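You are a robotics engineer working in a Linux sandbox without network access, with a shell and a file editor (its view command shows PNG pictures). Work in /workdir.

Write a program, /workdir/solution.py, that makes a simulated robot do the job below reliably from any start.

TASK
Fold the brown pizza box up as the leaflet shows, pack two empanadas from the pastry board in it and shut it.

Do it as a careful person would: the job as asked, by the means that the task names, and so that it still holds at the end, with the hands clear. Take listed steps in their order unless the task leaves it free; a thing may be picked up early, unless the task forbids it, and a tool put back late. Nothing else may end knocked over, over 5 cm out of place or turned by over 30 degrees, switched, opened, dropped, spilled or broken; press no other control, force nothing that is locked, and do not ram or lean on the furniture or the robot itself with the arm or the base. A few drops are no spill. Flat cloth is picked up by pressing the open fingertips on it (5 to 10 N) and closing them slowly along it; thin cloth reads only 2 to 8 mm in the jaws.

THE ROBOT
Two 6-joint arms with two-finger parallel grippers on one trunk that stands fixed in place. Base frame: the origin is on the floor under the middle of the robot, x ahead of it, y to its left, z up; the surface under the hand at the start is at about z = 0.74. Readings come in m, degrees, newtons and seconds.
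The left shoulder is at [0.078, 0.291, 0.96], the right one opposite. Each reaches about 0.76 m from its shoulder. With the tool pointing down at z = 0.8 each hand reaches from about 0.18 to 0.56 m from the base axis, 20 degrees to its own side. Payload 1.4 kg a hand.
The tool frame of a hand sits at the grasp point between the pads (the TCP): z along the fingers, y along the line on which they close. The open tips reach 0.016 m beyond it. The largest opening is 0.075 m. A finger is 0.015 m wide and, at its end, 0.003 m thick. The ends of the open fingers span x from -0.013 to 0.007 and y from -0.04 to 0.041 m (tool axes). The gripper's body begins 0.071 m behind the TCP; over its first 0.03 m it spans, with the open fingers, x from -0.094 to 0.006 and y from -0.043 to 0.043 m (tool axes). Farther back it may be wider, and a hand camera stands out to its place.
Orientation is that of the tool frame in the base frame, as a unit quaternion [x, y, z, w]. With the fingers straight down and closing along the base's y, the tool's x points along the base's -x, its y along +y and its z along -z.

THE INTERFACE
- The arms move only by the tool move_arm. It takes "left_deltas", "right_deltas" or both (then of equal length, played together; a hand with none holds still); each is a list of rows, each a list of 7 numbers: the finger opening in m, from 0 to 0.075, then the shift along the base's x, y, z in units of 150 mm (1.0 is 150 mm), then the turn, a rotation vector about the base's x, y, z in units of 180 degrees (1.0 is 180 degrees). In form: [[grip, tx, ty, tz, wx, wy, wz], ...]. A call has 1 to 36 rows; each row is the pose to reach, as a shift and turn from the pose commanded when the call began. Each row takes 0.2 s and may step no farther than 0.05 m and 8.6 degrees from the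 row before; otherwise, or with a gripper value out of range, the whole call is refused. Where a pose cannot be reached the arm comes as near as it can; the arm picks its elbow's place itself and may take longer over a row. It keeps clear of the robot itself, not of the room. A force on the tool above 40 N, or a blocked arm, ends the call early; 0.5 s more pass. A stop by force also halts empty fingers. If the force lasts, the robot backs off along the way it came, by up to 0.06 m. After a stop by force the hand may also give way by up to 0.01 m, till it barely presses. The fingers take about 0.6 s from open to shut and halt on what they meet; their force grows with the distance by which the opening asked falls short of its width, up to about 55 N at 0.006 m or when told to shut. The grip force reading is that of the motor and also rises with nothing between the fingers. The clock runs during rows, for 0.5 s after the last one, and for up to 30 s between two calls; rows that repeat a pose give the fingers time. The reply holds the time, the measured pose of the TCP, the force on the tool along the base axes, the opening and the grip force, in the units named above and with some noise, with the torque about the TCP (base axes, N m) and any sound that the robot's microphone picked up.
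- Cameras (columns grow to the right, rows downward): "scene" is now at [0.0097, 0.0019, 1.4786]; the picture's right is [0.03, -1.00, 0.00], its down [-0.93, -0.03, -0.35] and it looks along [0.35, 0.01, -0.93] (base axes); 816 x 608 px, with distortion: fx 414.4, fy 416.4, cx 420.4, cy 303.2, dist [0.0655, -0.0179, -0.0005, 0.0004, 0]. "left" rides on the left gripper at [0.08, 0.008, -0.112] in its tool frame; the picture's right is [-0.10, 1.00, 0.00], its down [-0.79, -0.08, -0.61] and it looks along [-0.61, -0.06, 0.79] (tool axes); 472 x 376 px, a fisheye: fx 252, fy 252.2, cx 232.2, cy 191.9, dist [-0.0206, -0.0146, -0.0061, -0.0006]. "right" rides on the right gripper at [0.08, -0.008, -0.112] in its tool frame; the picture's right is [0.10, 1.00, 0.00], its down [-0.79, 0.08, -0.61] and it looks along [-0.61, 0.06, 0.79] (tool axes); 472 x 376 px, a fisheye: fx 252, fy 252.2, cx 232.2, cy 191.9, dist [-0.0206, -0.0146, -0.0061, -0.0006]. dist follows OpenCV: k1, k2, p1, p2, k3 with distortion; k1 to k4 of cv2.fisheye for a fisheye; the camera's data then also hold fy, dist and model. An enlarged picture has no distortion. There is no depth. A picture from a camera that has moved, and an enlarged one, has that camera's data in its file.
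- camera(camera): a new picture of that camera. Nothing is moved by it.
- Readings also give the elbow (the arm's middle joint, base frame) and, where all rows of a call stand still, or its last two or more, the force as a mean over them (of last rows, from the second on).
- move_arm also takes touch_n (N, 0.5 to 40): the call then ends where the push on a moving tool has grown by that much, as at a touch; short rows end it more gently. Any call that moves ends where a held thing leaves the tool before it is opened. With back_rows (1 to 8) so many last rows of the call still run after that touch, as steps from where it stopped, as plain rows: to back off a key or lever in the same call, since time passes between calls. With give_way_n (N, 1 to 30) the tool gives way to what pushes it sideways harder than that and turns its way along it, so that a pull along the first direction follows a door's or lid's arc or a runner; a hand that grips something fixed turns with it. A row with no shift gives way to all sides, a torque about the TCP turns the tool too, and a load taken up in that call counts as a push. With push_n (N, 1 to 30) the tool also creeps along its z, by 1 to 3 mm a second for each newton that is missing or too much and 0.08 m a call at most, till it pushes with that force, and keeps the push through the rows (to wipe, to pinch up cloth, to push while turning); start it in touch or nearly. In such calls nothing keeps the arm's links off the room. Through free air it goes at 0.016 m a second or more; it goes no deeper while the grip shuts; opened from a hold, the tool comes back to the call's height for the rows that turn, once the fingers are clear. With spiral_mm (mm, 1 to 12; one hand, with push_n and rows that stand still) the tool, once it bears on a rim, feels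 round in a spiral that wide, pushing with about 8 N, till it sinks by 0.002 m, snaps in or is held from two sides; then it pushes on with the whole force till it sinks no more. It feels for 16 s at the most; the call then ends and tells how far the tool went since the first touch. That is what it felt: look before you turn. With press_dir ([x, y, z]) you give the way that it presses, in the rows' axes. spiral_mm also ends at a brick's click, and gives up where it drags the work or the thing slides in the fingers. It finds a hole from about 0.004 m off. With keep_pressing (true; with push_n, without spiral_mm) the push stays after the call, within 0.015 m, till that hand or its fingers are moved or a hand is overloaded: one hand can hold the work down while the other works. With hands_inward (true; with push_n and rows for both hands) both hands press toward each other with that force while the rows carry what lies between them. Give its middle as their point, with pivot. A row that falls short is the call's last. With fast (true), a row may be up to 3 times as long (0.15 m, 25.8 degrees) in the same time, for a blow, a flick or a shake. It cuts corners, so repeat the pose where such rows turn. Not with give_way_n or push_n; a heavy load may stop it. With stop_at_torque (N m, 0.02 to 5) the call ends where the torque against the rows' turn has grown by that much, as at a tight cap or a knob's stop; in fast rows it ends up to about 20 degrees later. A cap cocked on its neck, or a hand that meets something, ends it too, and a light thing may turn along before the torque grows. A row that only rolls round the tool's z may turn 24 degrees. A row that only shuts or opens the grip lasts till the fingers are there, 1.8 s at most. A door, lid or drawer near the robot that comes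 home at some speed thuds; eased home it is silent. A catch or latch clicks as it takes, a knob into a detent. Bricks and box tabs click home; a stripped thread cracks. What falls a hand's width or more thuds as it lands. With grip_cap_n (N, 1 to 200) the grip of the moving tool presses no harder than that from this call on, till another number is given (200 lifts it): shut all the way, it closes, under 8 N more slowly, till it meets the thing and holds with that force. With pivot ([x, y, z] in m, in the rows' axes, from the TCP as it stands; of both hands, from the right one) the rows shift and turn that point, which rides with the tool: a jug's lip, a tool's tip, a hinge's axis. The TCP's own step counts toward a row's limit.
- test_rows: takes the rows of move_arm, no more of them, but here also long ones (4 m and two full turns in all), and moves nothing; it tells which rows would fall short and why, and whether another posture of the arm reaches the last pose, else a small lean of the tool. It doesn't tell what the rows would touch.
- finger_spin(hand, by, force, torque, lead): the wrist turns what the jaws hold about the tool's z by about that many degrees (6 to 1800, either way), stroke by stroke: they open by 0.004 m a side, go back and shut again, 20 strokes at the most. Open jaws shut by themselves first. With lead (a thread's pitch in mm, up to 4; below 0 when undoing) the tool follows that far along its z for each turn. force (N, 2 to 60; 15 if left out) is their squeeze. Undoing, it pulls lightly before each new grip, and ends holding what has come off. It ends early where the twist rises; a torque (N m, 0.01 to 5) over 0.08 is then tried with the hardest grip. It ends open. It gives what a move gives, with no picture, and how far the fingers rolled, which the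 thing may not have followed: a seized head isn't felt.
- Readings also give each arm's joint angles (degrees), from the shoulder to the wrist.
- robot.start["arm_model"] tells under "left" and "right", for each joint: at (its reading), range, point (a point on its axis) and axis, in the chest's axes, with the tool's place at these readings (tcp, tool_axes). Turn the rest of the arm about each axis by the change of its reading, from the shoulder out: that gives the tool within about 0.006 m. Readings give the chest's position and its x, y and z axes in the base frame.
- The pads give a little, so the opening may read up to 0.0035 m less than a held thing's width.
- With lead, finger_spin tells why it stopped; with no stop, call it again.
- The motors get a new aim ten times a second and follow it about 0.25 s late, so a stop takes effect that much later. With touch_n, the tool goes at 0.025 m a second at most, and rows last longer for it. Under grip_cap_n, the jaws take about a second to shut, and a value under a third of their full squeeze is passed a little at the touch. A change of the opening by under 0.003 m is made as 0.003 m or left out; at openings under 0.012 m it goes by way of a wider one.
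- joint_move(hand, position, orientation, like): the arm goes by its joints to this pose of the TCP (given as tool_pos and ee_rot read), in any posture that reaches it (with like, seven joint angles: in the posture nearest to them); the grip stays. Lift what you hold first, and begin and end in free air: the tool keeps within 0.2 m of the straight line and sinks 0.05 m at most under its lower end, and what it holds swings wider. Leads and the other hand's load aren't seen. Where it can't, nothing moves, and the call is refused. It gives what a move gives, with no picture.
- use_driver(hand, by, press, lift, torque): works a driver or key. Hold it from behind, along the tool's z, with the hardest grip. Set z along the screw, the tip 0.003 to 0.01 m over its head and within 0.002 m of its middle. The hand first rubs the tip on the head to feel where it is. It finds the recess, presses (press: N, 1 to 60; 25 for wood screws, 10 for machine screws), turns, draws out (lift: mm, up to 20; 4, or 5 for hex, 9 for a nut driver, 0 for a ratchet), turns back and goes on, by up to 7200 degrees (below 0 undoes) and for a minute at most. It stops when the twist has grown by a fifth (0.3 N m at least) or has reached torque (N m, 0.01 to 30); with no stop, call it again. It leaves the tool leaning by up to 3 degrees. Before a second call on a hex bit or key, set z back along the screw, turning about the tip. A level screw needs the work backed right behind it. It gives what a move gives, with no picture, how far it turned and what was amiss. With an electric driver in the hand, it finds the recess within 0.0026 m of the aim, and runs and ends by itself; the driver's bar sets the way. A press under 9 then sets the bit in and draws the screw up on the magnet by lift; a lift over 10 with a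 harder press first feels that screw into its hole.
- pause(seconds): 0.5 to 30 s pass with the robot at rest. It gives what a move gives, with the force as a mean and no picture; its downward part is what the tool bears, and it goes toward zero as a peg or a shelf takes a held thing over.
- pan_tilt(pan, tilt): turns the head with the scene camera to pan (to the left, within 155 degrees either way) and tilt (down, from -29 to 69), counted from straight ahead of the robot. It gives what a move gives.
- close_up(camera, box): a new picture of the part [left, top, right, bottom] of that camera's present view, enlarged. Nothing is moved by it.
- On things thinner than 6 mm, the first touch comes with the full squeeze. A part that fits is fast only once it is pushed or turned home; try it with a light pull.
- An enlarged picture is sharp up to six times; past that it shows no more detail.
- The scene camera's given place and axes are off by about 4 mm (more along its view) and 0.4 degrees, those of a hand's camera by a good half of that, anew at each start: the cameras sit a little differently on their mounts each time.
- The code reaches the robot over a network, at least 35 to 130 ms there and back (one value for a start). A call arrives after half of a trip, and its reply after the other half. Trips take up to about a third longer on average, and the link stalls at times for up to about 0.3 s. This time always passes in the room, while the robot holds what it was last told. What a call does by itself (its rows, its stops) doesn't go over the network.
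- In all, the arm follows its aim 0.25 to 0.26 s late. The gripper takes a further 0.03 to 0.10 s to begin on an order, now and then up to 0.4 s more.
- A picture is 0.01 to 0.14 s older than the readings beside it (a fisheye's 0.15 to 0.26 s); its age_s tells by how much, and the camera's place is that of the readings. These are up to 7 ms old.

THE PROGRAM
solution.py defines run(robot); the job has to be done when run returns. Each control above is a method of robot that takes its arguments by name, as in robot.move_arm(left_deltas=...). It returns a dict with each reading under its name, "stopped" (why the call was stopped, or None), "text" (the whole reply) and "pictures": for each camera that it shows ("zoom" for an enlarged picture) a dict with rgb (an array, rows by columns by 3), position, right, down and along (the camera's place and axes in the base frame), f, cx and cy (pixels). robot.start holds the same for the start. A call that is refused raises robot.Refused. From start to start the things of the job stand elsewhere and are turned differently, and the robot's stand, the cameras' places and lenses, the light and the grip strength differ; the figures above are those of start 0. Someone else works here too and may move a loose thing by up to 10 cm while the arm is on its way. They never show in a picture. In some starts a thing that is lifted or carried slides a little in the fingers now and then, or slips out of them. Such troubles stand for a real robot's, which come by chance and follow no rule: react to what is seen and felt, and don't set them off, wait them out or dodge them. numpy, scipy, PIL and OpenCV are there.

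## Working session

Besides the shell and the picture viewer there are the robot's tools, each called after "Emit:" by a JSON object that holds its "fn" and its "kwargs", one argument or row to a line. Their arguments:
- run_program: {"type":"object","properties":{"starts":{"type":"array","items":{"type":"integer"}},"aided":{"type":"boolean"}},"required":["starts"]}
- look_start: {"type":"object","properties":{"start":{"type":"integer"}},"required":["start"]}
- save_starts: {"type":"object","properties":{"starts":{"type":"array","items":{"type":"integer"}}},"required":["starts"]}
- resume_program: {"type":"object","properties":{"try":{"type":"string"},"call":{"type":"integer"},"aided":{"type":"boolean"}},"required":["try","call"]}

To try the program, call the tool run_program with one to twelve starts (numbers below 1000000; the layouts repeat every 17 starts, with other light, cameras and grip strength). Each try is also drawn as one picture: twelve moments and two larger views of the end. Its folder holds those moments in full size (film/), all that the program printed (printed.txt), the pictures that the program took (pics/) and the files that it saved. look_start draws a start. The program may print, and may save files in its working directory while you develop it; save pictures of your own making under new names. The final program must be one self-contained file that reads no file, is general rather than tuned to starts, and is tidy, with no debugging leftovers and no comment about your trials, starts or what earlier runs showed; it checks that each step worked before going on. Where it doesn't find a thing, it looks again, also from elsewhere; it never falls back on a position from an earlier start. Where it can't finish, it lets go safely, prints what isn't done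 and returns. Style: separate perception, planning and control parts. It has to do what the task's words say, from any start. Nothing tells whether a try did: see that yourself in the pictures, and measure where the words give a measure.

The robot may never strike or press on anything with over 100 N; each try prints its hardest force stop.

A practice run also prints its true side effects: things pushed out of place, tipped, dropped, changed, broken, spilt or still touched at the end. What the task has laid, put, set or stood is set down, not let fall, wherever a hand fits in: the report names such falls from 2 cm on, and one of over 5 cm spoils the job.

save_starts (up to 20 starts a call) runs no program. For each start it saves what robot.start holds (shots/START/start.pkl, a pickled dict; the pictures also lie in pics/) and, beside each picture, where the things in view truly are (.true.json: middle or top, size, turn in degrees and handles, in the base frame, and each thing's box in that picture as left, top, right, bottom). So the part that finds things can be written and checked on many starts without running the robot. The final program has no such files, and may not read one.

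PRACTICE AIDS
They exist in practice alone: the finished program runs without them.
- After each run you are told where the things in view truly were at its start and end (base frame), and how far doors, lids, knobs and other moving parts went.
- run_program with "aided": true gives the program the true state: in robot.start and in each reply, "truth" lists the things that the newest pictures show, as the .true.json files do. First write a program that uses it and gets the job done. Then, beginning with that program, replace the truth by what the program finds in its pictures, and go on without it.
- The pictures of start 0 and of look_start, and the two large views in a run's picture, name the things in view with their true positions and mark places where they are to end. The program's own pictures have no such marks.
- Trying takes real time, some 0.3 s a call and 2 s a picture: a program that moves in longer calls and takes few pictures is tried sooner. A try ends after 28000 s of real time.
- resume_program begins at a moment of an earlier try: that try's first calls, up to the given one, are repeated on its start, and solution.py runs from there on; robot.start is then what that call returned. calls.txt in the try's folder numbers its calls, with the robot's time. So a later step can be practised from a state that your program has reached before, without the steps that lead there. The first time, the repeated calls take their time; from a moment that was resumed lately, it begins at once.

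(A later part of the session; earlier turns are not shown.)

```bash
cd /workdir; sed -n 1,400p src/e_strokes.py
```

```text
# ---------------------------------------------------------------------------------------
# Control: the strokes of one hand
# ---------------------------------------------------------------------------------------

def leaning(lean):
    """The rotation that leans an upright thing's top toward (u, v) by so many degrees."""
    return from_rotvec(np.radians([-lean[1], lean[0], 0]))


class Stroke:
    """What one hand does, held with its camera at a bearing from u and its top leaning toward (u, v).

    `keys` are the poses by which the planner judges it; the hand is brought to `hover` before `run`.
    """

    touches = ()        # the panels that the fingers may meet above their tips
    at_food = False
    leaves = None       # the creases afterwards, if the stroke does only a part of its step

    def __init__(self, hand, box, camera, lean, cost, **details):
        self.hand, self.box, self.camera, self.lean, self.cost = hand, box, camera, np.array(lean, float), cost
        self.__dict__.update(details)

    @property
    def stance(self):
        return type(self), self.hand, round(self.camera / 20), *np.round(self.lean / 8)

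    def hover(self):
        return self.keys()[0]

    def axes(self, tilt=(0, 0)):
        return self.box.axes @ leaning(tilt) @ leaning(self.lean) @ turn(Z, self.camera - 180) @ DOWN

    def tip(self, axes, opening, finger):
        """From the TCP to the end of the finger that lies toward `finger` (u, v), or to between the two."""
        side = 0 if finger is None else np.sign(self.box.axes[:, :2] @ finger @ axes[:, 1])
        return axes @ (TIP + side * opening / 2 * Y)

    def at(self, place, opening=0.0, finger=None, force=(0, 0, 0), rows=0, tilt=(0, 0), grip=None, folds=None,
           torque=(0, 0, 0)):
        """The aim that has that fingertip at a place on the box and pushing with `force`."""
        axes = self.axes(tilt)
        tip, force = self.tip(axes, opening, finger), self.box.axes @ force
        return Aim(self.box.point(place) - tip, axes, opening if grip is None else grip,
                   np.r_[force, cross(tip, force) + self.box.axes @ torque], rows, folds and self.box.folded(folds))

    def bearable(self, bot, wanted):
        """As much of that downward press as the hand, which already presses a little, can keep up."""
        arm = bot.arms[self.hand]
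        return np.clip(LASTING_FORCE - arm.force - arm.aim.wrench[2], wanted - 6, wanted)

    def where(self, bot, finger=None):
        arm = bot.arms[self.hand]
        pose = arm.pose
        return self.box.local(pose.tcp + self.tip(pose.axes, arm.opening, finger))

    def go(self, bot, *aims, **options):
        kept = bot.move({self.hand: aims}, **options)
        note_move(bot, self)
        return kept

    def rise(self, bot, by, **options):
        arm = bot.arms[self.hand]
        self.go(bot, Aim(arm.aim.tcp + arm.headroom(by) * Z, arm.aim.axes, arm.aim.opening), **options)


class Peer(Stroke):
    """Holds the hand's camera over a place."""

    def keys(self):
        return [self.at(self.place, WIDEST)]


class Hold(Stroke):
    """Presses the box down at a spot with the shut fingers."""

    def hover(self):
        return self.at((*self.spot, 80))

    def keys(self):
        return [self.at((*self.spot, CARD), force=(0, 0, -self.force), rows=3)]

    def run(self, bot):
        self.go(bot, self.at((*self.spot, 11)), self.at((*self.spot, CARD), rows=2), *self.keys())


class Drag(Stroke):
    """One of the two hands that slide the box through the places of `way` under their shut fingers."""

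    PRESS, SLIDING = 13, 0.45
    level = CARD        # the card's height as this hand feels it

    def on(self, box, up=0, pull=None, rows=0):
        """The hand leans toward its shoulder as far as it must to reach."""
        reach = box.local(self.shoulder)[:2] - self.spot
        toward = reach / norm(reach)
        lean = self.lean + toward * max(0, (norm(reach) - 470) / 4.3 - self.lean @ toward)
        force = (0, 0, 0) if pull is None else pull @ box.axes - self.PRESS * Z
        aim = Stroke(self.hand, box, self.camera, lean, 0).at((*self.spot, self.level + up), force=force, rows=rows)
        return replace(aim, box=box)

    def pull(self, box, goal):
        """This hand's share of what overcomes the friction under the two pressed panels."""
        spots = np.array([(*self.spot, 0), (*self.partner, 0)])
        feet = np.vstack([spots + 85 * X, spots - 85 * X])
        ways = goal.point(feet) - box.point(feet)
        frictions = self.PRESS * self.SLIDING / 2 * ways / np.maximum(np.linalg.norm(ways, axis=1), 1)[:, None]
        torque = np.cross(box.point(feet) - box.point(spots.mean(0)), frictions).sum(0)
        apart = box.axes @ (spots[0] - spots[1])
        return frictions.sum(0) / 2 + cross(torque, apart) / norm(apart) ** 2

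    def keys(self):
        way = [self.box, *self.way]
        return [self.on(self.box, 72), *(self.on(box, pull=self.pull(*leg)) for leg in zip(way, way[1:]) for box in leg),
                self.on(way[-1], 72)]

    def toward(self, box, goal):
        steps = [box.placed(*place) for place in np.linspace(box.place, goal.place, 2 + int(box.way_to(goal) / 14))]
        aims = [self.on(b, pull=self.pull(a, b), rows=1) for a, b in zip(steps, steps[1:])]
        return [self.on(box, pull=self.pull(*steps[:2]), rows=2), *aims]

    def felt_box(self, bot, partner):
        (a, b), (felt_a, felt_b) = (self.spot, partner.spot), (self.where(bot)[:2], partner.where(bot)[:2])
        turned = np.angle(complex(*(felt_a - felt_b)) / complex(*(a - b)), deg=True)
        origin = (felt_a + felt_b) / 2 - turn(Z, turned)[:2, :2] @ (a + b) / 2
        return self.box.placed(*self.box.point((*origin, 0))[:2], self.box.yaw + turned)

    def run(self, bot, partner):
        both, box, at_rest = (self, partner), self.box, np.zeros(3)
        bot.move({drag.hand: [drag.on(box, 20), drag.on(box, rows=3), drag.on(box, pull=at_rest, rows=3)]
                  for drag in both})
        for drag in both:
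            drag.spot, drag.level = drag.where(bot)[:2], drag.where(bot)[2]
        for goal in self.way:
            lag = np.zeros(3)
            for _ in range(3):
                if box.way_to(goal) > 5:
                    beyond = goal.placed(*goal.place + 0.85 * lag)
                    bot.move({drag.hand: drag.toward(box, beyond) for drag in both})
                    box, self.level, partner.level = self.felt_box(bot, partner), self.where(bot)[2], partner.where(bot)[2]
                    note("   drag", beyond.place, box.place, round(self.level), round(partner.level), _place())
                    lag = np.clip(beyond.place - box.place, (-20, -20, -8), (20, 20, 8))
        bot.move({drag.hand: [drag.on(box, pull=at_rest, rows=3), drag.on(box, 1, rows=3), drag.on(box, 72)]
                  for drag in both})


class Tow(Stroke):
    """Takes the box by the wall that stands at `spot` through the places of `way`."""

    def on_wall(self, box, z, opening, rows=0):
        aim = Stroke(self.hand, box, self.camera, self.lean, 0).at((*self.spot, z), opening, rows=rows)
        return replace(aim, box=box)

    def keys(self):
        return [self.on_wall(self.box, 85, 30), *(self.on_wall(box, 24, 30) for box in (self.box, *self.way)),
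                self.on_wall(self.way[-1], 85, 30)]

    def run(self, bot):
        self.go(bot, self.on_wall(self.box, 24, 30))
        self.go(bot, self.on_wall(self.box, 24, SHUT, 8), cap=12)
        self.go(bot, *(self.on_wall(box, 24, SHUT) for box in self.way), speed=80, spin=15)
        self.go(bot, self.on_wall(self.way[-1], 24, 30, 4), self.on_wall(self.way[-1], 85, 30), cap=NO_CAP)


class FlapStroke(Stroke):
    """A stroke across the crease of `panel`, `aside` from its middle; x counts outward from the crease."""

    def __init__(self, *stance, panel, aside):
        super().__init__(*stance)
        self.panel, self.touches = panel, (panel, "wall top") if panel == "inner wall" else (panel,)
        self.outward, self.length = PANELS[panel].outward[:2], PANELS[panel].length
        self.crease = PANELS[panel].hinge[:2] + aside * np.abs(self.outward[::-1])
        self.slid = 0.0     # how much farther out the crease is felt than it was seen

    @property
    def angle(self):
        return max(self.box.angles[self.panel], 0)

    def across(self, x, z, force=(0, 0), **details):
        return self.at((*self.crease + self.outward * (x + self.slid), z),
                       force=(*self.outward * force[0], force[1]), **details)

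    def felt(self, bot, finger=None):
        place = self.where(bot, finger)
        return (place[:2] - self.crease) @ self.outward - self.slid, place[2]


class Pinch(FlapStroke):
    """One finger presses the card `inset` behind the crease; the other one closes on the flap's edge."""

    def pressing(self, inset, z, roll, opening, rows=0, force=0, grip=None, share=0):
        """`share` is the part of the force that the outer finger bears."""
        return self.across(-inset, z, (0, -force), opening=opening, finger=-self.outward, rows=rows, grip=grip,
                           tilt=-roll * self.outward, torque=share * opening * cross(Z, (*self.outward, 0)))

    def underside(self, inset, angle, radius):
        """A point of the flap as seen from the pressing fingertip."""
        c, s = cos_sin(angle)
        return np.array([inset + radius * c + CARD / 2 * s, radius * s - CARD / 2 * (c + 1)])

    def roll_for(self, inset, angle, overlap=0):
        """The roll at which the closing finger reaches `overlap` past the flap's edge."""
        x, z = self.underside(inset, angle, self.length)
        return np.degrees(atan2(z, x) - asin(min(1, overlap / np.hypot(x, z))))

    def opening_for(self, inset, angle, roll):
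        c, s = cos_sin(roll)
        x, z = self.underside(inset, angle, np.linspace(0, self.length, 90))
        return max((x * c + z * s)[np.r_[(z * c > x * s)[:-1], True]])

    def take_bearings(self, bot, angle):
        """With the edge between the fingers: the true inset."""
        inset = bot.arms[self.hand].opening + 0.7 - self.underside(0, angle, self.length)[0]
        self.slid += inset + self.felt(bot, -self.outward)[0]
        return inset


class FirstLift(Pinch):
    """Takes a flat flap by its edge and rolls the hand, so that the flap stays a little off the table."""

    PRESS, SPAN, MOST = 27, 64, 40

    def keys(self):
        inset = 69 - self.length
        return [self.pressing(inset, 70, 0, WIDEST), self.pressing(inset - 11, CARD, -3, WIDEST, force=self.PRESS),
                self.pressing(inset - 11, CARD, 26, WIDEST, force=self.PRESS), self.lookout()]

    def lookout(self):
        """A small lift shows only in a view across the crease."""
        return self.pressing(110, 75, 0, WIDEST)

    def run(self, bot):
        inset, span = 69 - self.length, self.SPAN
        self.go(bot, self.pressing(inset, 10 + self.length * cos_sin(self.angle)[1], -2.5, WIDEST))
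        bot.settle(self.hand, 2)
        # Pressing lightly, the inner finger draws the card up to the outer one, which stands on the table.
        self.go(bot, self.pressing(inset, CARD, -2.5, WIDEST, 2), self.pressing(inset, CARD, -2.5, WIDEST, 3, 12, share=5),
                self.pressing(inset - WIDEST + span, CARD, -2.7, span, 3, 12, share=5))
        inset, press = self.take_bearings(bot, self.angle), self.bearable(bot, self.PRESS)
        self.go(bot, self.pressing(inset, CARD, -2.7, span, 4, press, share=5),
                self.pressing(inset, CARD, -2.7, span, 5, press, SHUT, 5), self.pressing(inset, CARD, -1, span, 2, press, SHUT),
                cap=8)
        if bot.arms[self.hand].opening < self.length + 5:
            raise Setback("the fingers missed the edge")
        inset, aims = self.take_bearings(bot, self.angle), []
        top = max(angle for angle in range(20, 51) if self.roll_for(inset, angle) <= 26)
        for angle in np.linspace(3, top, 6):
            roll = self.roll_for(inset, angle)
            aims.append(self.pressing(inset, CARD, roll, self.opening_for(inset, angle, roll), 1, press, SHUT))
        self.go(bot, *aims, cap=0.85 * press)
        self.go(bot, self.pressing(inset, CARD, roll, WIDEST, 3, 16),
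                self.pressing(inset, CARD, 0.6 * roll, WIDEST, 2, 10), self.pressing(inset, 9, 0.3 * roll, WIDEST, 2),
                self.pressing(inset, 70, 0, WIDEST), self.lookout(), cap=NO_CAP)


class Curl(Pinch):
    """Bends a lifted flap further; the lid's flap is then laid right over, so that it stays square."""

    PRESS, MOST = 26, 105

    @property
    def inset(self):
        return min(42, 68 - self.underside(0, self.angle, self.length)[0])

    def keys(self):
        return [self.pressing(self.inset, 70, 0, WIDEST),
                *(self.pressing(self.inset, CARD, roll, WIDEST, force=self.PRESS) for roll in (-2, 25))]

    def run(self, bot):
        inset, edge = self.inset, self.underside(0, self.angle, self.length)[1]
        self.go(bot, self.pressing(inset, edge + 14, -2, WIDEST))
        bot.settle(self.hand)
        self.go(bot, *(self.pressing(inset, z, -2, WIDEST, rows, force)
                       for z, rows, force in ((8, 4, 0), (1, 2, 0), (1, 2, 2), (CARD, 2, 12))))
        press = self.bearable(bot, self.PRESS)
        self.go(bot, self.pressing(inset, CARD, -2, WIDEST, 2, press))
        if self.angle < 60:
            self.go(bot, self.pressing(inset, CARD, -2, WIDEST, 1, press, 50),
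                    self.pressing(inset, CARD, 0, 69, 7, press, 50), cap=5)
            inset = self.take_bearings(bot, self.angle + 6)
            top, aims = max(angle for angle in range(10, 97) if self.roll_for(inset, angle, edge + 1) < 25), []
            for angle in np.linspace(self.angle + 6, top, 7)[1:]:
                roll = self.roll_for(inset, angle, edge + 1)
                opening = self.opening_for(inset, angle, roll)
                aims.append(self.pressing(inset, CARD, roll, opening, 2, press, opening - 4))
            self.go(bot, *aims, cap=7)
            if top < 82 or self.panel != "flap":
                self.go(bot, self.pressing(inset, CARD, roll, 72, 3, press),
                        self.pressing(inset, CARD, 10, WIDEST, 2, press / 2), self.pressing(inset, 12, 0, WIDEST, 2),
                        self.pressing(inset, 75, 0, WIDEST), cap=NO_CAP)
                return
        else:
            self.go(bot, self.pressing(inset, CARD, 22, 62, 5, press))
        self.lay_over(bot, inset, press)

    def lay_over(self, bot, inset, press):
        aims = []
        for angle in (110, 125, 140, 155, 176):
            x, z = self.underside(inset, angle, 21)
            roll = min(22, np.degrees(atan2(z, x)))
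            opening = self.opening_for(inset, angle, roll)
            aims.append(self.pressing(inset, CARD, roll, opening, 3, press))
        self.go(bot, *aims, cap=10)
        aims = []
        for angle in (160, 135, 120, 105, 90, 72):      # let back gently, or it springs too far
            x, z = self.underside(0, angle, 25 if aims else 21)
            aims.append(self.across(x, z + CARD, opening=34 if aims else opening, finger=self.outward, rows=3,
                                    tilt=-5 * self.outward))
        self.go(bot, *aims)
        self.rise(bot, 55, cap=NO_CAP)


class Sweep(FlapStroke):
    """The shut fingers catch a lifted side, raise it and press it well over, so that it stays upright."""

    PEAK, FLEX = 148, 0.1       # the hand reads lower than it is by so many mm for each newton

    def __init__(self, *stance, **details):
        super().__init__(*stance, **details)
        self.touches += tuple(name for name in PANELS if PANELS[name].parent == self.panel)
        self.radius = 0.72 * self.length

    @staticmethod
    def push(angle, inward, onward):
        c, s = cos_sin(angle)
        return -inward * c - onward * s, -inward * s + onward * c

    def on_arc(self, angle, force, rows=0):
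        c, s = cos_sin(angle)
        return self.across(self.radius * c + 3 * s, 2 + self.radius * s - 2 * c, self.push(angle - 8, 0, force),
                           rows=rows)

    def keys(self):
        return [self.across(self.length + 14, 75), self.across(self.length + 14, 2),
                self.across(self.length, 10, (-6, 2)), self.on_arc(100, 4), self.across(-28, 18, (-7, -20))]

    def reached(self, bot, force=0):
        x, z = self.felt(bot)
        return np.degrees(acos(min(1, (x - 4) / self.length)) if x > 4 else atan2(z + self.FLEX * force - 3, x - 3))

    def run(self, bot):
        x, z = self.length * np.array(cos_sin(self.angle))
        under = min(max(z, 6), 11)
        z = max(z - under, 0)
        self.go(bot, self.across(x + 14, z + 9))
        bot.settle(self.hand, 1)
        self.go(bot, self.across(x + 14, z, (0, -1.5), rows=3), self.across(x + 3, z, (-2.5, -1.5), rows=3),
                self.across(x + 3, z, (-6 if self.angle < 25 else -2.5, 0), rows=3))
        if self.angle < 25 and self.felt(bot)[0] < x - 16:
            raise Setback("the fingers slid over the edge")
        for angles in ((22, 34), (46, 58), (70,)):
            aims = [self.across(self.length * cos_sin(angle)[0] + 4, self.length * cos_sin(angle)[1] - under,
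                                self.push(angle, 6 * min(1, (85 - angle) / 45), 2.8), rows=2)
                    for angle in angles if angle > self.angle + 4]
            if aims:
                self.go(bot, *aims)
        force, goal = 3.9, None
        for _ in range(8):
            angle = self.reached(bot)
            if goal:    # what the hand still lags tells how much force was missing
                stiffness = 0.17 + 0.33 * cos_sin(angle)[0] ** 2
                force = np.clip(force + 0.6 * np.radians(goal - angle) * self.radius * stiffness, 1, 8)
            if angle > 124:
                break
            goal = min(angle + 26, 134)
            self.go(bot, self.on_arc(goal, force, 3))
        self.go(bot, self.on_arc(142, force + 1, 3), self.on_arc(142, force + 1, 3))
        for force in (8, 11, 14, 17, 20):
            self.go(bot, self.across(-28.4, 18.3, (-0.35 * force, -force), rows=3))
            if self.reached(bot, force) > self.PEAK:
                break
        r = self.radius
        self.go(bot, self.across(-0.7 * r, 0.8 * r, (0, -1), rows=2), self.across(-0.3 * r, r, rows=3),
                self.across(14, r, rows=3), self.across(16, 80))


class EarFold(Stroke):
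    """The shut fingers swing an ear in, low at its foot, and on till it nearly lies along its side.

    The hand turns along with the ear, by at most `swivel` to either side of its bearing.
    """

    def __init__(self, *stance, side, end, swivel):
        super().__init__(*stance)
        self.side, self.ear, self.swivel = side + " side", f"{side} {end} ear", swivel
        self.signs = np.array([SIDES[side], 1 if end == "back" else -1])
        self.first = min(self.box.angles[self.ear] - 18, 50)

    def behind(self, angle, z=11, scoop=14, rows=2):
        c, s = cos_sin(angle)
        along, onward = self.signs * (-s, c), self.signs * (-c, -s)
        place = self.signs * (HALF_U, SIDE_V) + (PANELS[self.ear].length - 13) * along - 4 * onward
        camera = self.camera + np.clip(self.signs.prod() * (angle - 90), -self.swivel, self.swivel)
        return Stroke(self.hand, self.box, camera, self.lean, 0).at(
            (*place, z), force=(*onward * (angle > max(0, self.first)), 0), rows=rows, tilt=-scoop * onward,
            folds={self.ear: max(angle, self.first + 18) + 4, self.side: 88})

    def keys(self):
```

```bash
cd /workdir; sed -n 400,780p src/e_strokes.py
```

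```text
    def keys(self):
        return [self.behind(self.first, 85, 0, 0), *map(self.behind, (self.first, 20, 55, 90, 130, 168)),
                self.behind(65, 85, 0, 0)]

    def run(self, bot):
        self.go(bot, self.behind(self.first, rows=0))
        bot.settle(self.hand, 1)
        self.go(bot, *map(self.behind, np.linspace(self.first, 90, 7)[1:]))
        self.go(bot, *map(self.behind, np.linspace(90, 168, 5)[1:]))
        self.go(bot, *map(self.behind, (145, 120, 95, 75)), self.behind(65, 85, 0, 0))


class Straighten(FlapStroke):
    """Pushes a side that has sagged back upright."""

    def __init__(self, *stance, **details):
        super().__init__(*stance, **details)
        self.touches = ()

    def keys(self):
        upright = {self.panel: 92}
        return [self.across(34, 80), self.across(30, 32), self.across(4, 32, (-3, 0), folds=upright)]

    def run(self, bot):
        self.go(bot, self.across(30, 32), self.across(4.5, 32, rows=3), self.across(1.5, 32, (-3, 0), rows=3))
        self.go(bot, self.across(5.5, 32, rows=3), self.across(18, 34, rows=3), self.across(18, 85))


class FrontWall(Stroke):
    """Rolls the front wall up and the inner wall over it, and presses its tabs into their slots."""

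    touches = ("front wall", "wall top", "inner wall")
    INNER = np.array([0, 1])
    MIDDLE = -73        # of the finished wall

    def on(self, v, z, opening=0, force=(0, 0), rows=0):
        return self.at((0, v, z), opening, self.INNER, (0, *force), rows)

    def astride(self, z, opening, rows=0):
        return self.at((0, self.MIDDLE, z), opening, rows=rows)

    def pinching(self, z, rows, press=0, roll=0, opening=10):
        """Rolled, the inner fingertip takes the inner wall's foot out to the slots and down."""
        return self.at((0, self.MIDDLE + 5, z), opening + 0.5 * roll, self.INNER, (0, -1.5, -press), rows, (0, roll), SHUT,
                       torque=(-180 * min(roll, 5), 0, 0))

    def under_edge(self, angle, inward, onward, under):
        c, s = cos_sin(angle)
        return self.on(-HALF_V - 91 * c, 91 * s - under, 0, (inward * c + onward * s, onward * c - inward * s), 2)

    def over(self, angle, opening, force, pull=0, radius=31):
        """The inner finger on the inner wall, which points `angle` from straight up; a pull bends the wall's top first."""
        (c, s), (half_c, half_s) = cos_sin(angle), cos_sin(angle / 2)
        return self.on(-HALF_V + WALL_TOP * half_s + radius * s - 3 * c, 44.7 + WALL_TOP * half_c + radius * c + 2 * s,
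                       opening, (force * c + pull * s, pull * c - force * s), 3)

    def edge(self):
        return self.box.local(self.box.corners()["inner wall"][2:].mean(0))[1:]

    @property
    def rolled(self):
        return sum(self.box.angles[name] for name in self.touches)

    def keys(self):
        v, z = self.edge()
        return [self.on(v - 14, max(85, z + 25)), self.on(v - 14, max(z - 12, 0)), self.over(0, 0, 4),
                self.over(105, 52, 5), self.astride(14, 34), self.pinching(14, 0, 20, 13), self.astride(90, WIDEST)]

    def run(self, bot):
        clicks = bot.clicks
        if self.rolled < 130:
            self.raise_wall(bot)
        if self.rolled < 245:
            self.roll_over(bot)
        else:
            self.go(bot, self.astride(14, 46))
        for _ in range(2):
            self.seat_tabs(bot)
            if bot.clicks < clicks + 2:
                self.drag_down(bot, clicks + 2)
            if bot.clicks > clicks:
                return self.level_top(bot)
        self.go(bot, self.astride(20, WIDEST, 5), self.astride(90, WIDEST))

    def raise_wall(self, bot):
        v, z = self.edge()
        reached, z = np.degrees(atan2(z, -HALF_V - v)), max(z - 12, 0)
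        self.go(bot, self.on(v - 14, z + 9))
        bot.settle(self.hand, 1)
        self.go(bot, self.on(v - 14, z, 0, (0, -1.5), 3), self.on(v - 3, z, 0, (2.5, -1.5), 3),
                self.on(v - 3, z, 0, (5 if reached < 15 else 2, 0), 3))
        if reached < 15 and self.where(bot)[1] > v + 15:
            raise Setback("the fingers slid over the edge")
        for part in (((10, 5, 1.2, 6), (18, 5, 1.2, 6), (27, 4, 1.2, 6)), ((38, 3, 1.6, 7), (50, 2, 1.6, 9)),
                     ((62, 1, 2, 12), (74, 1, 2, 12), (86, 1, 2, 12))):
            if part[-1][0] > reached + 3:
                self.go(bot, *(self.under_edge(*row) for row in part if row[0] > reached + 3))
        self.go(bot, self.over(20, 0, 3.5))

    def roll_over(self, bot):
        for row in ((45, 20, 3.6, 0.6, 28), (68, 40, 3.9, 1.4, 28), (88, 52, 4.1, 1.5, 28), (105, 52, 4.4, 1.8, 29),
                    (122, 46, 4.6, 1.3, 31), (140, 36, 4.7, 0.7, 33), (160, 26, 4, 0, 35)):
            self.go(bot, self.over(*row))

    def seat_tabs(self, bot):
        for cap in (30, 45):
            self.go(bot, self.pinching(14, 3, -1, opening=14), self.pinching(14, 5, -1), cap=cap)
            if bot.arms[self.hand].opening < 10.5:
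                break
        for roll, press in ((5, 3), (9, 12), (13, 18)):
            self.go(bot, self.pinching(14, 3, press, roll))
        self.go(bot, replace(self.pinching(14, 4, 0, 8), opening=24, wrench=NO_WRENCH), self.astride(14, 34, 4), cap=NO_CAP)

    def drag_down(self, bot, clicks):
        """Lets the pinching fingers slide down the doubled wall."""
        self.go(bot, self.astride(27, 24), speed=40)
        self.go(bot, self.pinching(27, 8), cap=12)
        for force in (10, 17, 23):
            self.go(bot, self.pinching(18, 4, force))
            if bot.clicks >= clicks:
                break
        z = self.where(bot)[2]
        self.go(bot, self.pinching(z, 3), self.astride(z, 30, 4), cap=12)

    def level_top(self, bot):
        self.go(bot, self.astride(62, 30, 5), self.on(-72, 60, rows=5), cap=NO_CAP)
        bot.settle(self.hand, 2)
        self.go(bot, *(self.on(-72, 47, 0, (0, -force), 4) for force in (4, 10, 15)))
        self.go(bot, self.on(-72, 48, rows=3), self.on(-72, 85))


class RaiseLid(Stroke):
    """Takes the lid by a wing and swings it up and back again, which creases the back wall."""

    def __init__(self, *stance, side):
        super().__init__(*stance)
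        self.sign, self.touches = SIDES[side], (side + " wing",)

    def on_wing(self, angle, opening, rows=0, pull=0, out=0, up=22):
        c, s = cos_sin(angle)
        force = np.array([0, pull * c - 0.7 * s, pull * s + 0.7 * c]) * (pull > 0)
        return self.at((self.sign * (79.3 + out), HALF_V + 146 * c - up * s, 146 * s + up * c - 6.5), opening,
                       force=force, rows=rows, folds={"back wall": min(angle, 90)} if angle else None)

    def keys(self):
        return [self.on_wing(0, 44, out=14, up=88), self.on_wing(0, 44, out=14, up=19),
                *(self.on_wing(angle, 10) for angle in (30, 54, 75, 96)), self.on_wing(54, 44, out=14, up=70)]

    def run(self, bot):
        self.go(bot, self.on_wing(0, 44, out=14, up=19))
        self.go(bot, self.on_wing(0, 14, 5, out=2, up=20))
        held = self.go(bot, self.on_wing(0, SHUT, 6), cap=7)
        for angles in ((6, 14, 24, 34), (46, 58, 70), (80, 90, 96)):
            held = held and self.go(bot, *(self.on_wing(angle, SHUT, 2, 1) for angle in angles))
        if held:
            self.go(bot, *(self.on_wing(angle, SHUT, 2, pull) for angle, pull in ((88, 1), (76, 0.5), (64, 0), (54, 0))))
        aim = bot.arms[self.hand].aim
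        self.go(bot, Aim(aim.tcp + 14 * self.sign * self.box.axes[:, 0], aim.axes, 44, rows=6), cap=NO_CAP)
        self.rise(bot, 80)


class Carrying(Stroke):
    """Holds an empanada by its long sides. The lean is toward the camera's side, and to the left of that."""

    CARRY = 66

    def __init__(self, hand, box, camera, lean, cost, **details):
        super().__init__(hand, box, camera, turn(Z, camera)[:2, :2] @ lean, cost, **details)
        self.grasp = lean
        self.tips_up = 4.5 + 25 * abs(cos_sin(lean[1])[1])


class Place(Carrying):
    """Sets the empanada down along the box, at `spot`."""

    def over(self, up, opening, rows=0):
        return self.at((*self.spot, CARD + self.tips_up + up), opening, rows=rows)

    def hover(self):
        return self.over(self.CARRY - 7, SHUT)

    def keys(self):
        return [self.over(self.CARRY - 7, 56), self.over(0, 56)]

    def run(self, bot):
        if not self.go(bot, self.over(4, SHUT), speed=80):
            raise Setback("the empanada slipped")
        bot.settle(self.hand)
        opening = bot.arms[self.hand].opening + 9
        self.go(bot, self.over(-1, SHUT, 2), self.over(-1, opening, 4))
        self.go(bot, self.over(68, opening), speed=80, cap=NO_CAP)


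class Fetch(Carrying):
    """Takes an empanada gently and carries it to where `place` begins; its bearing counts in the room."""

    at_food = True

    def around(self, up, opening, rows=0):
        axes = leaning(self.lean) @ turn(Z, self.camera - 180) @ DOWN
        return Aim(np.r_[self.empanada.middle, self.empanada.foot + self.tips_up + up] - axes @ TIP, axes, opening,
                   rows=rows)

    def lifted(self):
        return self.around(self.box.origin[2] + self.CARRY - 4 - self.empanada.foot, SHUT)

    def keys(self):
        start, end = self.lifted(), self.place.hover()
        rotation = to_rotvec(end.axes @ start.axes.T)
        return [self.around(65, WIDEST), self.around(0, WIDEST),
                *(Aim(start.tcp + t * (end.tcp - start.tcp), from_rotvec(t * rotation) @ start.axes, 44)
                  for t in (0.2, 0.4, 0.6, 0.8))]

    def aim_at(self, empanada):
        self.empanada, self.camera = empanada, self.camera + wrap(2 * (empanada.yaw - self.camera)) / 2
        self.lean = turn(Z, self.camera)[:2, :2] @ self.grasp

    def holds(self, bot):
        return 28 < bot.arms[self.hand].opening < 62

    def run(self, bot):
        self.go(bot, self.around(36, WIDEST))
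        bot.settle(self.hand)
        self.go(bot, self.around(0, WIDEST), speed=80)
        bot.settle(self.hand, 2)
        self.go(bot, self.around(0, SHUT, 12), cap=3)
        if not self.holds(bot):
            self.let_go(bot)
            raise Setback("the empanada is not in the fingers")
        for aim, speed in ((self.lifted(), 80), (self.place.hover(), 120)):
            if not (self.go(bot, aim, speed=speed) and self.holds(bot)):
                raise Setback("the empanada slipped")

    def put_back(self, bot):
        if self.go(bot, self.lifted(), self.around(1, SHUT), speed=100):
            self.let_go(bot)

    def let_go(self, bot):
        self.go(bot, self.around(0, WIDEST, 4), self.around(65, WIDEST))


class LidStroke(Stroke):
    """A `swing` is the pair of the back wall's and the lid's angle."""

    @property
    def swing(self):
        return self.box.angles["back wall"], self.box.angles["lid"]

    def on_lid(self, swing, u, along, inside, force=(0, 0, 0), rows=0, shift=(0, 0), wings=None):
        """The fingertips `along` from the lid's crease and `inside` of its plane, then shifted in v and z."""
        (c, s), (lid_c, lid_s) = cos_sin(swing[0]), cos_sin(sum(swing))
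        v = HALF_V + WALL * c + along * lid_c - inside * lid_s + shift[0]
        z = CARD / 2 + WALL * s + along * lid_s + inside * lid_c + shift[1]
        folds = {"back wall": swing[0], "lid": swing[1], **({side + " wing": wings for side in SIDES} if wings else {})}
        return self.at((u, v, z), force=force, rows=rows, folds=folds)


class Chock(Stroke):
    """The shut fingers stand before the front wall, so that the box cannot slide."""

    touches = FrontWall.touches

    def hover(self):
        return self.at((0, -105, 85))

    def keys(self):
        return [self.at((0, -82, 32))]

    def run(self, bot):
        self.go(bot, self.at((0, -98, 34)), *self.keys())


class LidPush(LidStroke):
    """The shut fingers lead the lid by its edge till the wings nearly meet the sides, and let it back."""

    touches, leaves = ("lid", "flap"), {"back wall": 53, "lid": 20}

    def at_edge(self, angle, force=(0, 0), rows=0, back=0, up=0):
        below = 26 * np.array(cos_sin(max(angle, 90 - self.lean[1])))
        return self.on_lid((min(angle, 90), max(angle - 90, 0)), 0, LID_LENGTH, -3, (0, *force), rows, (back, up) - below)

    def keys(self):
        first = sum(self.swing)
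        return [self.at_edge(first, back=30, up=45), self.at_edge(first, back=22), self.at_edge(90, (-1, 0)),
                self.at_edge(128, (-1, -2)), self.at_edge(62, back=15, up=60)]

    def run(self, bot):
        first = sum(self.swing)
        self.go(bot, self.at_edge(first, back=22))
        self.go(bot, *(self.at_edge(angle, (-0.8, 0), 2) for angle in (first, *(a for a in (45, 58, 70, 80, 90) if a > first))))
        self.go(bot, *(self.at_edge(angle, force, 3)
                       for angle, force in ((100, (-1.4, -0.5)), (114, (-1.2, -1.2)), (128, (-0.9, -1.6)))))
        self.go(bot, *(self.at_edge(angle, rows=2) for angle in (116, 104, 92, 80, 68)), self.at_edge(62, back=15, up=60))


class Clamp(LidStroke):
    """One of the two hands whose shut fingers squeeze the wings square and lead them in between the sides."""

    SQUEEZE, OPEN = 7.2, (90, 34)
    leaves = {"back wall": 88, "lid": 70, "near wing": 88, "far wing": 88}

    def __init__(self, *stance, side):
        super().__init__(*stance)
        self.sign, self.wing, self.touches = SIDES[side], side + " wing", (side + " wing",)

    def beside(self, out, up=0, rows=0):
        c, s = PANELS[self.wing].length * np.array(cos_sin(self.box.angles[self.wing]))
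        return self.on_lid(self.swing, self.sign * (LID_U + c + out), 100, min(25, s - 1), rows=rows, shift=(0, up))

    def on_wing(self, swing, squeeze, rows=0, out=0, up=0, lead=0.6):
        c, s = cos_sin(sum(swing))
        return self.on_lid(swing, self.sign * (LID_U + 2 + out), 100, 25, (-self.sign * squeeze, -lead * s, lead * c), rows,
                           (0, up), 88)

    def keys(self):
        return [self.beside(16, 60), self.beside(16),
                *(self.on_wing(swing, self.SQUEEZE) for swing in (self.swing, self.OPEN, (90, 56))),
                self.on_wing((90, 68), 0, out=12), self.on_wing((90, 68), 0, out=16, up=60)]

    def run(self, bot, partner):
        def both(aims):
            bot.move({clamp.hand: aims(clamp) for clamp in (self, partner)})
            note_move(bot, self)
            note_move(bot, partner)

        both(lambda clamp: [clamp.beside(16)])
        both(lambda clamp: [clamp.beside(2, rows=3), clamp.on_wing(clamp.swing, self.SQUEEZE, 10, lead=0)])
        for share in (0.35, 0.7, 1):
            both(lambda clamp: [clamp.on_wing(clamp.swing + share * np.subtract(self.OPEN, clamp.swing), self.SQUEEZE, 4)])
        for lid, squeeze in ((42, self.SQUEEZE), (50, self.SQUEEZE), (58, 6), (68, 3)):
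            both(lambda clamp: [clamp.on_wing((90, lid), squeeze, 3, lead=0.9)])
        both(lambda clamp: [clamp.on_wing((90, 68), 0, 3), clamp.on_wing((90, 68), 0, 3, 12, lead=0),
                            clamp.on_wing((90, 68), 0, out=16, up=60, lead=0)])


class LidPress(LidStroke):
    """The shut fingers press the lid down close to its crease, where it still gives way to a nudge."""

    def on(self, lid, force=0, pull=0, rows=3):
        c, s = cos_sin(lid)
        return self.on_lid((90, lid), 0, 45, -2, (0, pull - force * c, -force * s), rows)

    def keys(self):
        return [self.at((0, 40, 115)), self.on(75, 10, 3), self.on(90, 18), self.on(75, 10)]

    def lower(self, bot):
        """Drawn back, the lid may take its flap in at once; True if so."""
        self.go(bot, self.on(40, rows=0), self.on(62), self.on(70, 3, 1.5), self.on(76, 6, 3), self.on(84, 8, 3, 4))
        return self.where(bot)[2] < 52

    def hold_for(self, bot, nudge):
        self.go(bot, self.on(75, 3.5, -1))
        nudge.go(bot, nudge.on(-85, 56))
        bot.settle(nudge.hand, 1)
        for v, force in ((-70, 1.5), (-66, 3), (-64, 4)):
            bot.move({nudge.hand: [nudge.on(v, 56, force, 4)], self.hand: [self.on(75, 3.5, -0.6 * force, 4)]})
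            note_move(bot, nudge)
        self.go(bot, self.on(80, 7, -2), self.on(82, 10, -2))
        nudge.go(bot, nudge.on(-100, 60), nudge.on(-125, 85))

    def run(self, bot):
        self.go(bot, self.on(87, 10, -1, 4))
        if self.where(bot)[2] < 52:
            self.go(bot, self.on(90, 14, -2, 4), self.on(90, 18, -2, 4))
        self.go(bot, self.on(90), self.on(80), self.at((0, 30, 120)))


class Nudge(Stroke):
    """The shut fingers push the lid's flap off the top of the front wall."""

    touches = ("flap",)

    def on(self, v, z, force=0, rows=0):
        return self.at((0, v, z), force=(0, force, 0), rows=rows)

    def keys(self):
        return [*[self.on(-125, 85)] * 3, self.on(-68, 58, 4)]
```

```bash
cd /workdir; cat src/d_control.py src/d_eyes.py
```

```text
# ---------------------------------------------------------------------------------------
# Control: soft arms that follow aims
# ---------------------------------------------------------------------------------------

SHUT = -1.0         # as an opening: squeeze
NO_WRENCH = np.zeros(6)
NO_CAP = 200
LASTING_FORCE = 30      # if it reads more for a while, the robot may ease off by itself


@dataclass
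class Aim:
    """A pose for a hand, the force and torque it is to exert there, and the rows it may take."""

    tcp: np.ndarray
    axes: np.ndarray
    opening: float = 0.0
    wrench: np.ndarray = field(default_factory=NO_WRENCH.copy)
    rows: int = 0           # 0: as many as the distance needs
    box: Box = None         # the box's state at that moment, where it differs from the stroke's start


def easing(rows):
    """Shares of a way, one for each row, that end gently."""
    return np.r_[np.arange(1, rows), rows - np.array([0.45, 0.12, 0])] / rows


class Arm:
    """Knows where a hand really is, and commands beyond an aim by what the joints will lag.

    `goal` is the wanted (joint angles, opening, wrench); `sense` is the way each joint last turned.
    """

    STIFFNESS = 1000.0 * np.array([80, 80, 80, 10, 10, 10])     # N mm for each radian
    FRICTION = np.radians([0.42, 0, 0, 0.6, 0.9, 0.95])
    FRICTION_BY_LOAD = np.radians([0, 0.17, 0.19, 0.5, 0.5, 0])
    SAG = np.radians([0, 0.1, 0.15, 0.1, 0, 0])
    FLEX = np.radians([0.055, 0.055, 0.055, 0.13, 0.13, 0.13])  # for each N m
    PLAY = np.radians([0.2, 0.22, 0.17, 0.2, 0.2, 0.5])
    PLAY_TORQUE = np.array([0.5, 0.7, 0.7, 0.2, 0.2, 0.1])

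    def __init__(self, hand, start):
        self.hand = hand
        self.motor_chain = Chain(start, hand)       # as the robot reads itself
        self.chain = copy.copy(self.motor_chain)    # as calibrated
        self.offsets, self.mount = np.zeros(6), np.zeros(6)
        self.sense, self.learned_friction = np.zeros(6), np.zeros((2, 6))
        self.read(start)
        self.accept_pose(min(self.opening, WIDEST))

    def read(self, reply):
        self.read_tcp = 1000 * np.array(reply[self.hand + "_tool_pos"])
        self.read_axes = Rotation.from_quat(reply[self.hand + "_ee_rot"]).as_matrix()
        self.read_joints = self.motor_chain.joints(self.read_tcp, self.read_axes)
        self.opening = 1000 * reply[self.hand + "_opening"]
        self.force = norm(reply[self.hand + "_contact_force"])

    def accept_pose(self, opening):
        """After a stop the robot counts its commands from the pose that it reads."""
        self.commanded = (self.read_tcp, self.read_axes, opening)
        q = self.read_joints + self.offsets
        self.goal = (q + self.give(q, NO_WRENCH), opening, NO_WRENCH)

    def give(self, q, wrench):
        """How far flex and the gears' play take the joints beyond what their motors read."""
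        linkage = self.chain.linkage(q)
        torques = 1.05 * linkage.loads() - linkage.torques(wrench) / 1000
        return self.FLEX * torques + self.PLAY * np.tanh(torques / self.PLAY_TORQUE - 1.5 * self.sense)

    @property
    def joints(self):
        q = self.read_joints + self.offsets
        return q + self.give(q, self.goal[2])

    @property
    def pose(self):
        return self.chain.linkage(self.joints)

    @property
    def aim(self):
        linkage = self.chain.linkage(self.goal[0])
        return Aim(linkage.tcp, linkage.axes, *self.goal[1:])

    @property
    def shape(self):
        return Shape(self.pose, self.opening)

    def slack(self, q):
        """How many degrees the joints are from their limits; the nearly straight elbow counts for less."""
        room = (self.chain.limits + self.offsets[:, None] - q[:, None]) * (-1, 1)
        room[2, 0] /= 3.5
        return np.degrees(room.min())

    def allows(self, q, margin):
        return self.slack(q) > margin

    def headroom(self, wanted):
        """How much of that height the hand can rise straight up from its aim."""
        aim = self.aim
        while wanted > 0 and not self.allows(self.chain.joints(aim.tcp + wanted * Z, aim.axes), 2):
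            wanted -= 5
        return max(wanted, 0)

    def pushing(self, q, wrench):
        """The joint angles to command so that the hand, held back at q, exerts the wrench."""
        return q + self.chain.linkage(q).torques(wrench) / self.STIFFNESS if wrench.any() else q

    def shapes(self, q, opening, wrench=NO_WRENCH):
        """The arm as it really is, and as the robot takes it to be when it checks a command against itself."""
        return (Shape(self.chain.linkage(q), opening),
                Shape(self.motor_chain.linkage(self.pushing(q, wrench) - self.offsets), opening))

    def camera_motion(self):
        """The rigid motion from where the robot reads the hand's camera to where it really is."""
        pose = self.pose
        rotation = pose.axes @ from_rotvec(self.mount[3:]) @ self.read_axes.T
        return rotation, pose.tcp + pose.axes @ self.mount[:3] - rotation @ self.read_tcp

    def calibrate(self, sightings, touches):
        """Fits the joints' offsets, the arm's foot and the camera's mount; False if the data disagree.

        A sighting is (joint angles, TCP, axes) as the camera tells them; a touch is (joint angles, height).
        """
        spread = np.r_[[0.04] * 6, [2.5] * 3, [0.004] * 3, [3] * 3]

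        def misfits(x):
            found = []
            for q, tcp, axes in sightings:
                pose = self.motor_chain.linkage(q + x[:6])
                found += [tcp - pose.tcp - pose.axes @ x[6:9] - x[12:],
                          170 * to_rotvec(axes @ (pose.axes @ from_rotvec(x[9:12])).T)]
            for q, height in touches:
                pose = self.motor_chain.linkage(q + x[:6])
                found.append([2 * (height - (pose.tcp + pose.axes @ TIP)[2] - x[14])])
            return np.concatenate(found)

        x = least_squares(lambda x: np.r_[misfits(x), 0.7 * x / spread], np.zeros(15), x_scale=spread,
                          loss="soft_l1", f_scale=2).x
        errors = np.linalg.norm(misfits(x)[:6 * len(sightings)].reshape(-1, 6), axis=1)
        note(self.hand, "offsets", np.degrees(x[:6]), "mount", x[6:9], "foot", x[12:], "misfits", errors, misfits(x)[6 * len(sightings):] / 2)
        if errors.max() > 9:
            del sightings[errors.argmax()]
            return len(sightings) >= 4 and self.calibrate(sightings, touches)
        self.goal = (self.goal[0] + x[:6] - self.offsets, *self.goal[1:])
        self.offsets, self.mount, self.chain.base = x[:6], x[6:12], self.motor_chain.base + x[12:]
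        return True

    def path(self, aims, speed, spin):
        """Goals for each row along straight lines through the aims."""
        goals, a, margin = [], self.aim, min(1.5, self.slack(self.goal[0]) - 0.3)
        for b in aims:
            rotation = to_rotvec(b.axes @ a.axes.T)
            length, angle = norm(b.tcp - a.tcp), np.degrees(norm(rotation))
            rows = b.rows or max(1, int(np.ceil(5 * max(length / speed, angle / spin) - 1e-6)))
            gentle = b is aims[-1] and not b.rows and max(length / 8, angle / 1.7) > rows
            for t in easing(rows) if gentle else np.arange(1, rows + 1) / rows:
                q = self.chain.joints(a.tcp + t * (b.tcp - a.tcp), from_rotvec(t * rotation) @ a.axes)
                if not self.allows(q, margin):
                    raise NoWay(f"the {self.hand} hand cannot reach")
                opening = b.opening if SHUT in (a.opening, b.opening) else a.opening + t * (b.opening - a.opening)
                goals.append((q, opening, a.wrench + t * (b.wrench - a.wrench)))
            a = b
        return goals

    def command(self, goal):
        """Makes this the goal; returns the (TCP, axes, opening) to ask of the robot for it."""
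        q, opening, wrench = goal
        self.sense = np.clip(self.sense + (q - self.goal[0]) / np.radians(0.05), -1, 1)
        self.goal = goal
        friction = (self.FRICTION + self.FRICTION_BY_LOAD * np.abs(self.chain.linkage(q).loads())
                    + np.where(self.sense > 0, *self.learned_friction))
        asked = self.motor_chain.linkage(self.pushing(q, wrench) - self.offsets - self.give(q, wrench) - self.SAG
                                         + friction * self.sense)
        return asked.tcp, asked.axes, float(np.clip(opening, 0, WIDEST))

    def learn(self):
        """Corrects the friction terms by what the free hand falls short; False if it is on its aim."""
        pose, aim = self.pose, self.aim
        if norm(pose.tcp - aim.tcp) < 1.2 and norm(to_rotvec(pose.axes @ aim.axes.T)) < 0.012:
            return False
        for j, error in enumerate(self.goal[0] - self.joints):
            least = np.radians((0.08, 0.08, 0.1, 0.15, 0.15, 0.3)[j])
            if abs(error) > least:
                if abs(self.sense[j]) == 1:
                    terms = self.learned_friction[int(self.sense[j] < 0)]
                    terms[j] = np.clip(terms[j] + 0.8 * error * self.sense[j], -0.012, 0.02)
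                if error * self.sense[j] > 0 or abs(error) > 2 * least:
                    self.sense[j] = np.sign(error)
        return True


class Bot:
    """Both arms, and the line to the robot."""

    def __init__(self, robot):
        self.robot = robot
        self.arms = {hand: Arm(hand, robot.start) for hand in HANDS}
        self.clicks = 0
        self.astray = set()     # the hands whose command is only roughly known

    def call(self, name, **arguments):
        try:
            reply = getattr(self.robot, name)(**arguments)
        except self.robot.Refused as refusal:
            raise NoWay(f"{name} was refused: {refusal}") from refusal
        if "left_tool_pos" in reply:
            for arm in self.arms.values():
                arm.read(reply)
        self.clicks += sum(line.count("click") for line in reply["text"].splitlines() if line.startswith("heard"))
        return reply

    def move(self, aims, speed=150, spin=25, cap=None):
        """Takes each hand through its aims. False if something slipped from the fingers on the way."""
        return self.play({hand: self.arms[hand].path(aims[hand], speed, spin) for hand in aims}, cap)

    def play(self, paths, cap=None):
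        before = {hand: (arm.goal, arm.sense) for hand, arm in self.arms.items()}
        commands = self._commands(paths)
        for first in range(0, len(next(iter(commands.values()))), 36):
            batch = {hand: poses[first:first + 36] for hand, poses in commands.items()}
            arguments = {f"{hand}_deltas": self._rows(hand, poses) for hand, poses in batch.items()}
            try:
                verdict = self.call("test_rows", **arguments)["text"]
                if "short" in verdict:
                    raise NoWay(verdict)
                reply = self.call("move_arm", **arguments, **({"grip_cap_n": cap} if cap else {}))
            except NoWay:
                for hand in paths:
                    arm = self.arms[hand]
                    arm.goal, arm.sense = before[hand] if first == 0 else ((arm.joints, *arm.goal[1:]), arm.sense)
                raise
            if reply["stopped"] or "short" in reply["text"]:
                return self._stopped(reply["stopped"], paths)
            for hand, poses in batch.items():
                self.arms[hand].commanded = poses[-1]
        self._check_presses(paths)
        return True

    def settle(self, hand, rounds=3):
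        arm = self.arms[hand]
        for _ in range(rounds):
            if arm.learn():
                self.play({hand: [arm.goal] * 2})

    def pin_down(self, hand):
        """Gives a hand in free air its command outright, if that is in doubt."""
        arm = self.arms[hand]
        tcp, axes, _ = arm.commanded
        if hand in self.astray or norm(arm.pose.tcp - arm.aim.tcp) > 18:
            note("PIN", hand, arm.pose.tcp - arm.aim.tcp)
            with suppress(NoWay):
                self.call("joint_move", hand=hand, position=(tcp / 1000).tolist(),
                          orientation=Rotation.from_matrix(axes).as_quat().tolist())
                self.astray.discard(hand)

    def _commands(self, paths):
        """The poses to ask for, as many for each hand, in steps that the robot accepts."""
        commands = {hand: [self.arms[hand].commanded] for hand in paths}
        for row in range(max(map(len, paths.values()))):
            steps = {hand: (commands[hand][-1], self.arms[hand].command(path[min(row, len(path) - 1)]))
                     for hand, path in paths.items()}
            turns = {hand: to_rotvec(b[1] @ a[1].T) for hand, (a, b) in steps.items()}
            parts = 1 + int(max(max(norm(b[0] - a[0]) / 48, np.degrees(norm(turns[hand])) / 8.3)
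                                for hand, (a, b) in steps.items()))
            for hand, (a, b) in steps.items():
                commands[hand] += [(a[0] + t * (b[0] - a[0]), from_rotvec(t * turns[hand]) @ a[1], b[2])
                                   for t in np.arange(1, parts + 1) / parts]
        return {hand: poses[1:] for hand, poses in commands.items()}

    def _rows(self, hand, poses):
        tcp, axes, _ = self.arms[hand].commanded
        return [[opening / 1000, *((p - tcp) / 150).tolist(), *(to_rotvec(r @ axes.T) / np.pi).tolist()]
                for p, r, opening in poses]

    def _check_presses(self, hands):
        hard = [hand for hand in hands if self.arms[hand].force > LASTING_FORCE + 1]
        if hard:
            note("hard", [self.arms[hand].force for hand in hard])
            self.call("pause", seconds=0.5)
            eased = [hand for hand in hard if self.arms[hand].force < LASTING_FORCE / 2]
            if eased:
                self._stopped(None, eased)

    def _stopped(self, reason, paths):
        """A stop makes both hands' commands their measured poses; a row that falls short, only its own."""
        note("STOP", reason)
        pressing = {hand: [arm.goal] * 3 for hand, arm in self.arms.items()
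                    if hand not in paths and arm.goal[2].any()}
        for hand in HANDS if reason else paths:
            self.arms[hand].accept_pose(np.clip(self.arms[hand].opening, 0, WIDEST))
            self.astray.add(hand)
        if "held thing" not in (reason or ""):
            raise Setback(reason or "an arm did not follow")
        if pressing:
            self.play(pressing)
        return False


class Eyes:
    """Takes pictures with the robot masked out, through cameras that have been put right."""

    SHELF = np.array([(x, y, 900.0) for x in (-100, 160) for y in np.linspace(-430, 430, 9)])
    LOAD = np.array([(x, y, z - 0.4 * x) for x in (-55, 60) for y in (-28, 28) for z in (-14, 20)])

    def __init__(self, bot):
        self.bot = bot
        self.head_motion, self.last_whole, self.table_edges = (np.eye(3), np.zeros(3)), None, None

    def scene(self, middle=None, radius=None):
        """The whole view, or the part that shows `radius` to either side of `middle`."""
        if middle is None:
            view = self.last_whole = View(self.bot.call("camera", camera="scene")["pictures"]["scene"])
        else:
            whole = self.last_whole.moved(*self.head_motion)
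            size = np.array(whole.hidden.shape[::-1])
            half = radius * whole.focal[0] / ((middle - whole.origin) @ whole.axes[2]) * size / size[0]
            centre = np.clip(whole.project(middle), half, size - half)
            part = np.r_[centre - half, centre + half].astype(int).tolist()
            view = View(self.bot.call("close_up", camera="scene", box=part)["pictures"]["zoom"])
        view = view.moved(*self.head_motion)
        view.hide([self.SHELF] + [solid for arm in self.bot.arms.values() for solid in arm.shape.solids()], 3)
        return view

    def around(self, box):
        rim = np.vstack(list(box.corners().values()))
        return self.scene((rim.min(0) + rim.max(0)) / 2, max(np.ptp(rim[:, 1]) / 2, np.ptp(rim[:, 0]) / 1.5) + 50)

    def hand(self, hand, loaded=False):
        picture, arm = self.bot.call("camera", camera=hand)["pictures"][hand], self.bot.arms[hand]
        view, pose = View(picture).moved(*arm.camera_motion()), arm.pose
        load = [self.LOAD @ pose.axes.T + pose.tcp] if loaded else []
        view.hide(arm.shape.solids()[:3] + self.bot.arms[other(hand)].shape.solids() + load, 7)
        return view

    def find_blank(self, table):
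        """Finds the flat blank anywhere in view and the table's edges, and puts the scene camera right."""
        self.head_motion, self.table_edges = (np.eye(3), np.zeros(3)), None
        whole = self.scene()
        box = search_box(whole, Box((400, 100, table), 0), range(-180, 180, 5))
        box = fit_box([BoxMatch(whole, box)], box)
        view = self.around(box)
        note_view(self, "blank", view, box)
        match = BoxMatch(view, box)
        box = fit_box([match], box)
        *motion, agreeing = sight_blank(view, box, find_table_edges(whole, box)[0])
        note("blank", box.place, match.agreement(box), agreeing, np.degrees(to_rotvec(motion[0])) * 10)
        if min(match.agreement(box)) < 0.7 or agreeing < 120:
            return None
        self.head_motion, self.table_edges = motion, find_table_edges(whole.moved(*motion), box)
        note("edges", self.table_edges)
        return box

    def box_from_above(self, box, watch, guess):
        for _ in range(3):
            view = self.around(box)
            match = BoxMatch(view, box)
            note_view(self, "scene", view, box, watch, guess)
            starts = [box, box.folded(guess)] if guess else [box]
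            fitted = max((fit_box([match], start, watch) for start in starts), key=match.score)
            if match.agreement(fitted)[0] > 0.85 and norm(fitted.origin - box.origin) < 25:
                return fitted
            note("lost", match.agreement(fitted), fitted.place - box.place)
            box = search_box(self.scene(), fitted, np.arange(-45, 46, 5) + box.yaw)
        raise Setback("the box is not seen")

    def box_from_hand(self, hand, box, watch, loaded):
        view = self.hand(hand, loaded)
        match = BoxMatch(view, box)
        note_view(self, hand, view, box, watch, {})
        fitted = fit_box([match], box, watch)
        if match.agreement(fitted)[0] < 0.85 or box.way_to(fitted) > 22:
            note("lost", match.agreement(fitted), fitted.place - box.place)
            raise Setback("the box is not where it was")
        return fitted

    def sight_hand(self, hand, box):
        """One sighting for `Arm.calibrate`, or none if too little of the blank's outline is found."""
        arm, view = self.bot.arms[hand], self.hand(hand)
        note_view(self, "sight " + hand, view, box)
        aimed = aim_at_blank(view, box, self.table_edges[0])
        *motion, agreeing = sight_blank(aimed, box, self.table_edges[0])
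        seen, (rotation, shift) = aimed.moved(*motion), arm.camera_motion()
        turned = seen.axes.T @ view.axes
        note("sighting", hand, agreeing, np.degrees(to_rotvec(turned)), seen.origin - view.origin)
        tcp = seen.origin + turned @ (rotation @ arm.read_tcp + shift - view.origin)
        return [(arm.joints - arm.offsets, tcp, turned @ rotation @ arm.read_axes)] if agreeing > 60 else []

    def table(self, box):
        """The empanadas, and the map of all that stands around the box."""
        view, table = self.scene(), box.origin[2]
        note_view(self, "whole", view, box, {}, {})
        empanadas = find_empanadas(view, table + BOARD_HEIGHT, *WORKSPACE)
        surroundings = Surroundings(view, box, empanadas, *self.table_edges)
        for empanada in empanadas:
            if not surroundings.board[surroundings.cells(empanada.middle[None])][0]:
                foot = table + CARD * box.holds(empanada.middle)
                empanada.middle += (empanada.middle - view.origin[:2]) * (empanada.foot - foot) / (view.origin[2] - foot)
                empanada.foot = foot
        note_food(empanadas)
        return empanadas, surroundings

    def empanada_under(self, hand, empanada):
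        view = self.hand(hand)
        note_view(self, "pick", view, None, empanada, {})
        found = find_empanadas(view, empanada.foot, empanada.middle - 130, empanada.middle + 130)
        note_food(found)
        found = [e for e in found if norm(e.middle - empanada.middle) < 30 and abs(wrap(2 * (e.yaw - empanada.yaw))) < 50]
        if not found:
            raise Setback("the empanada is not where it was")
        return found[0]
```

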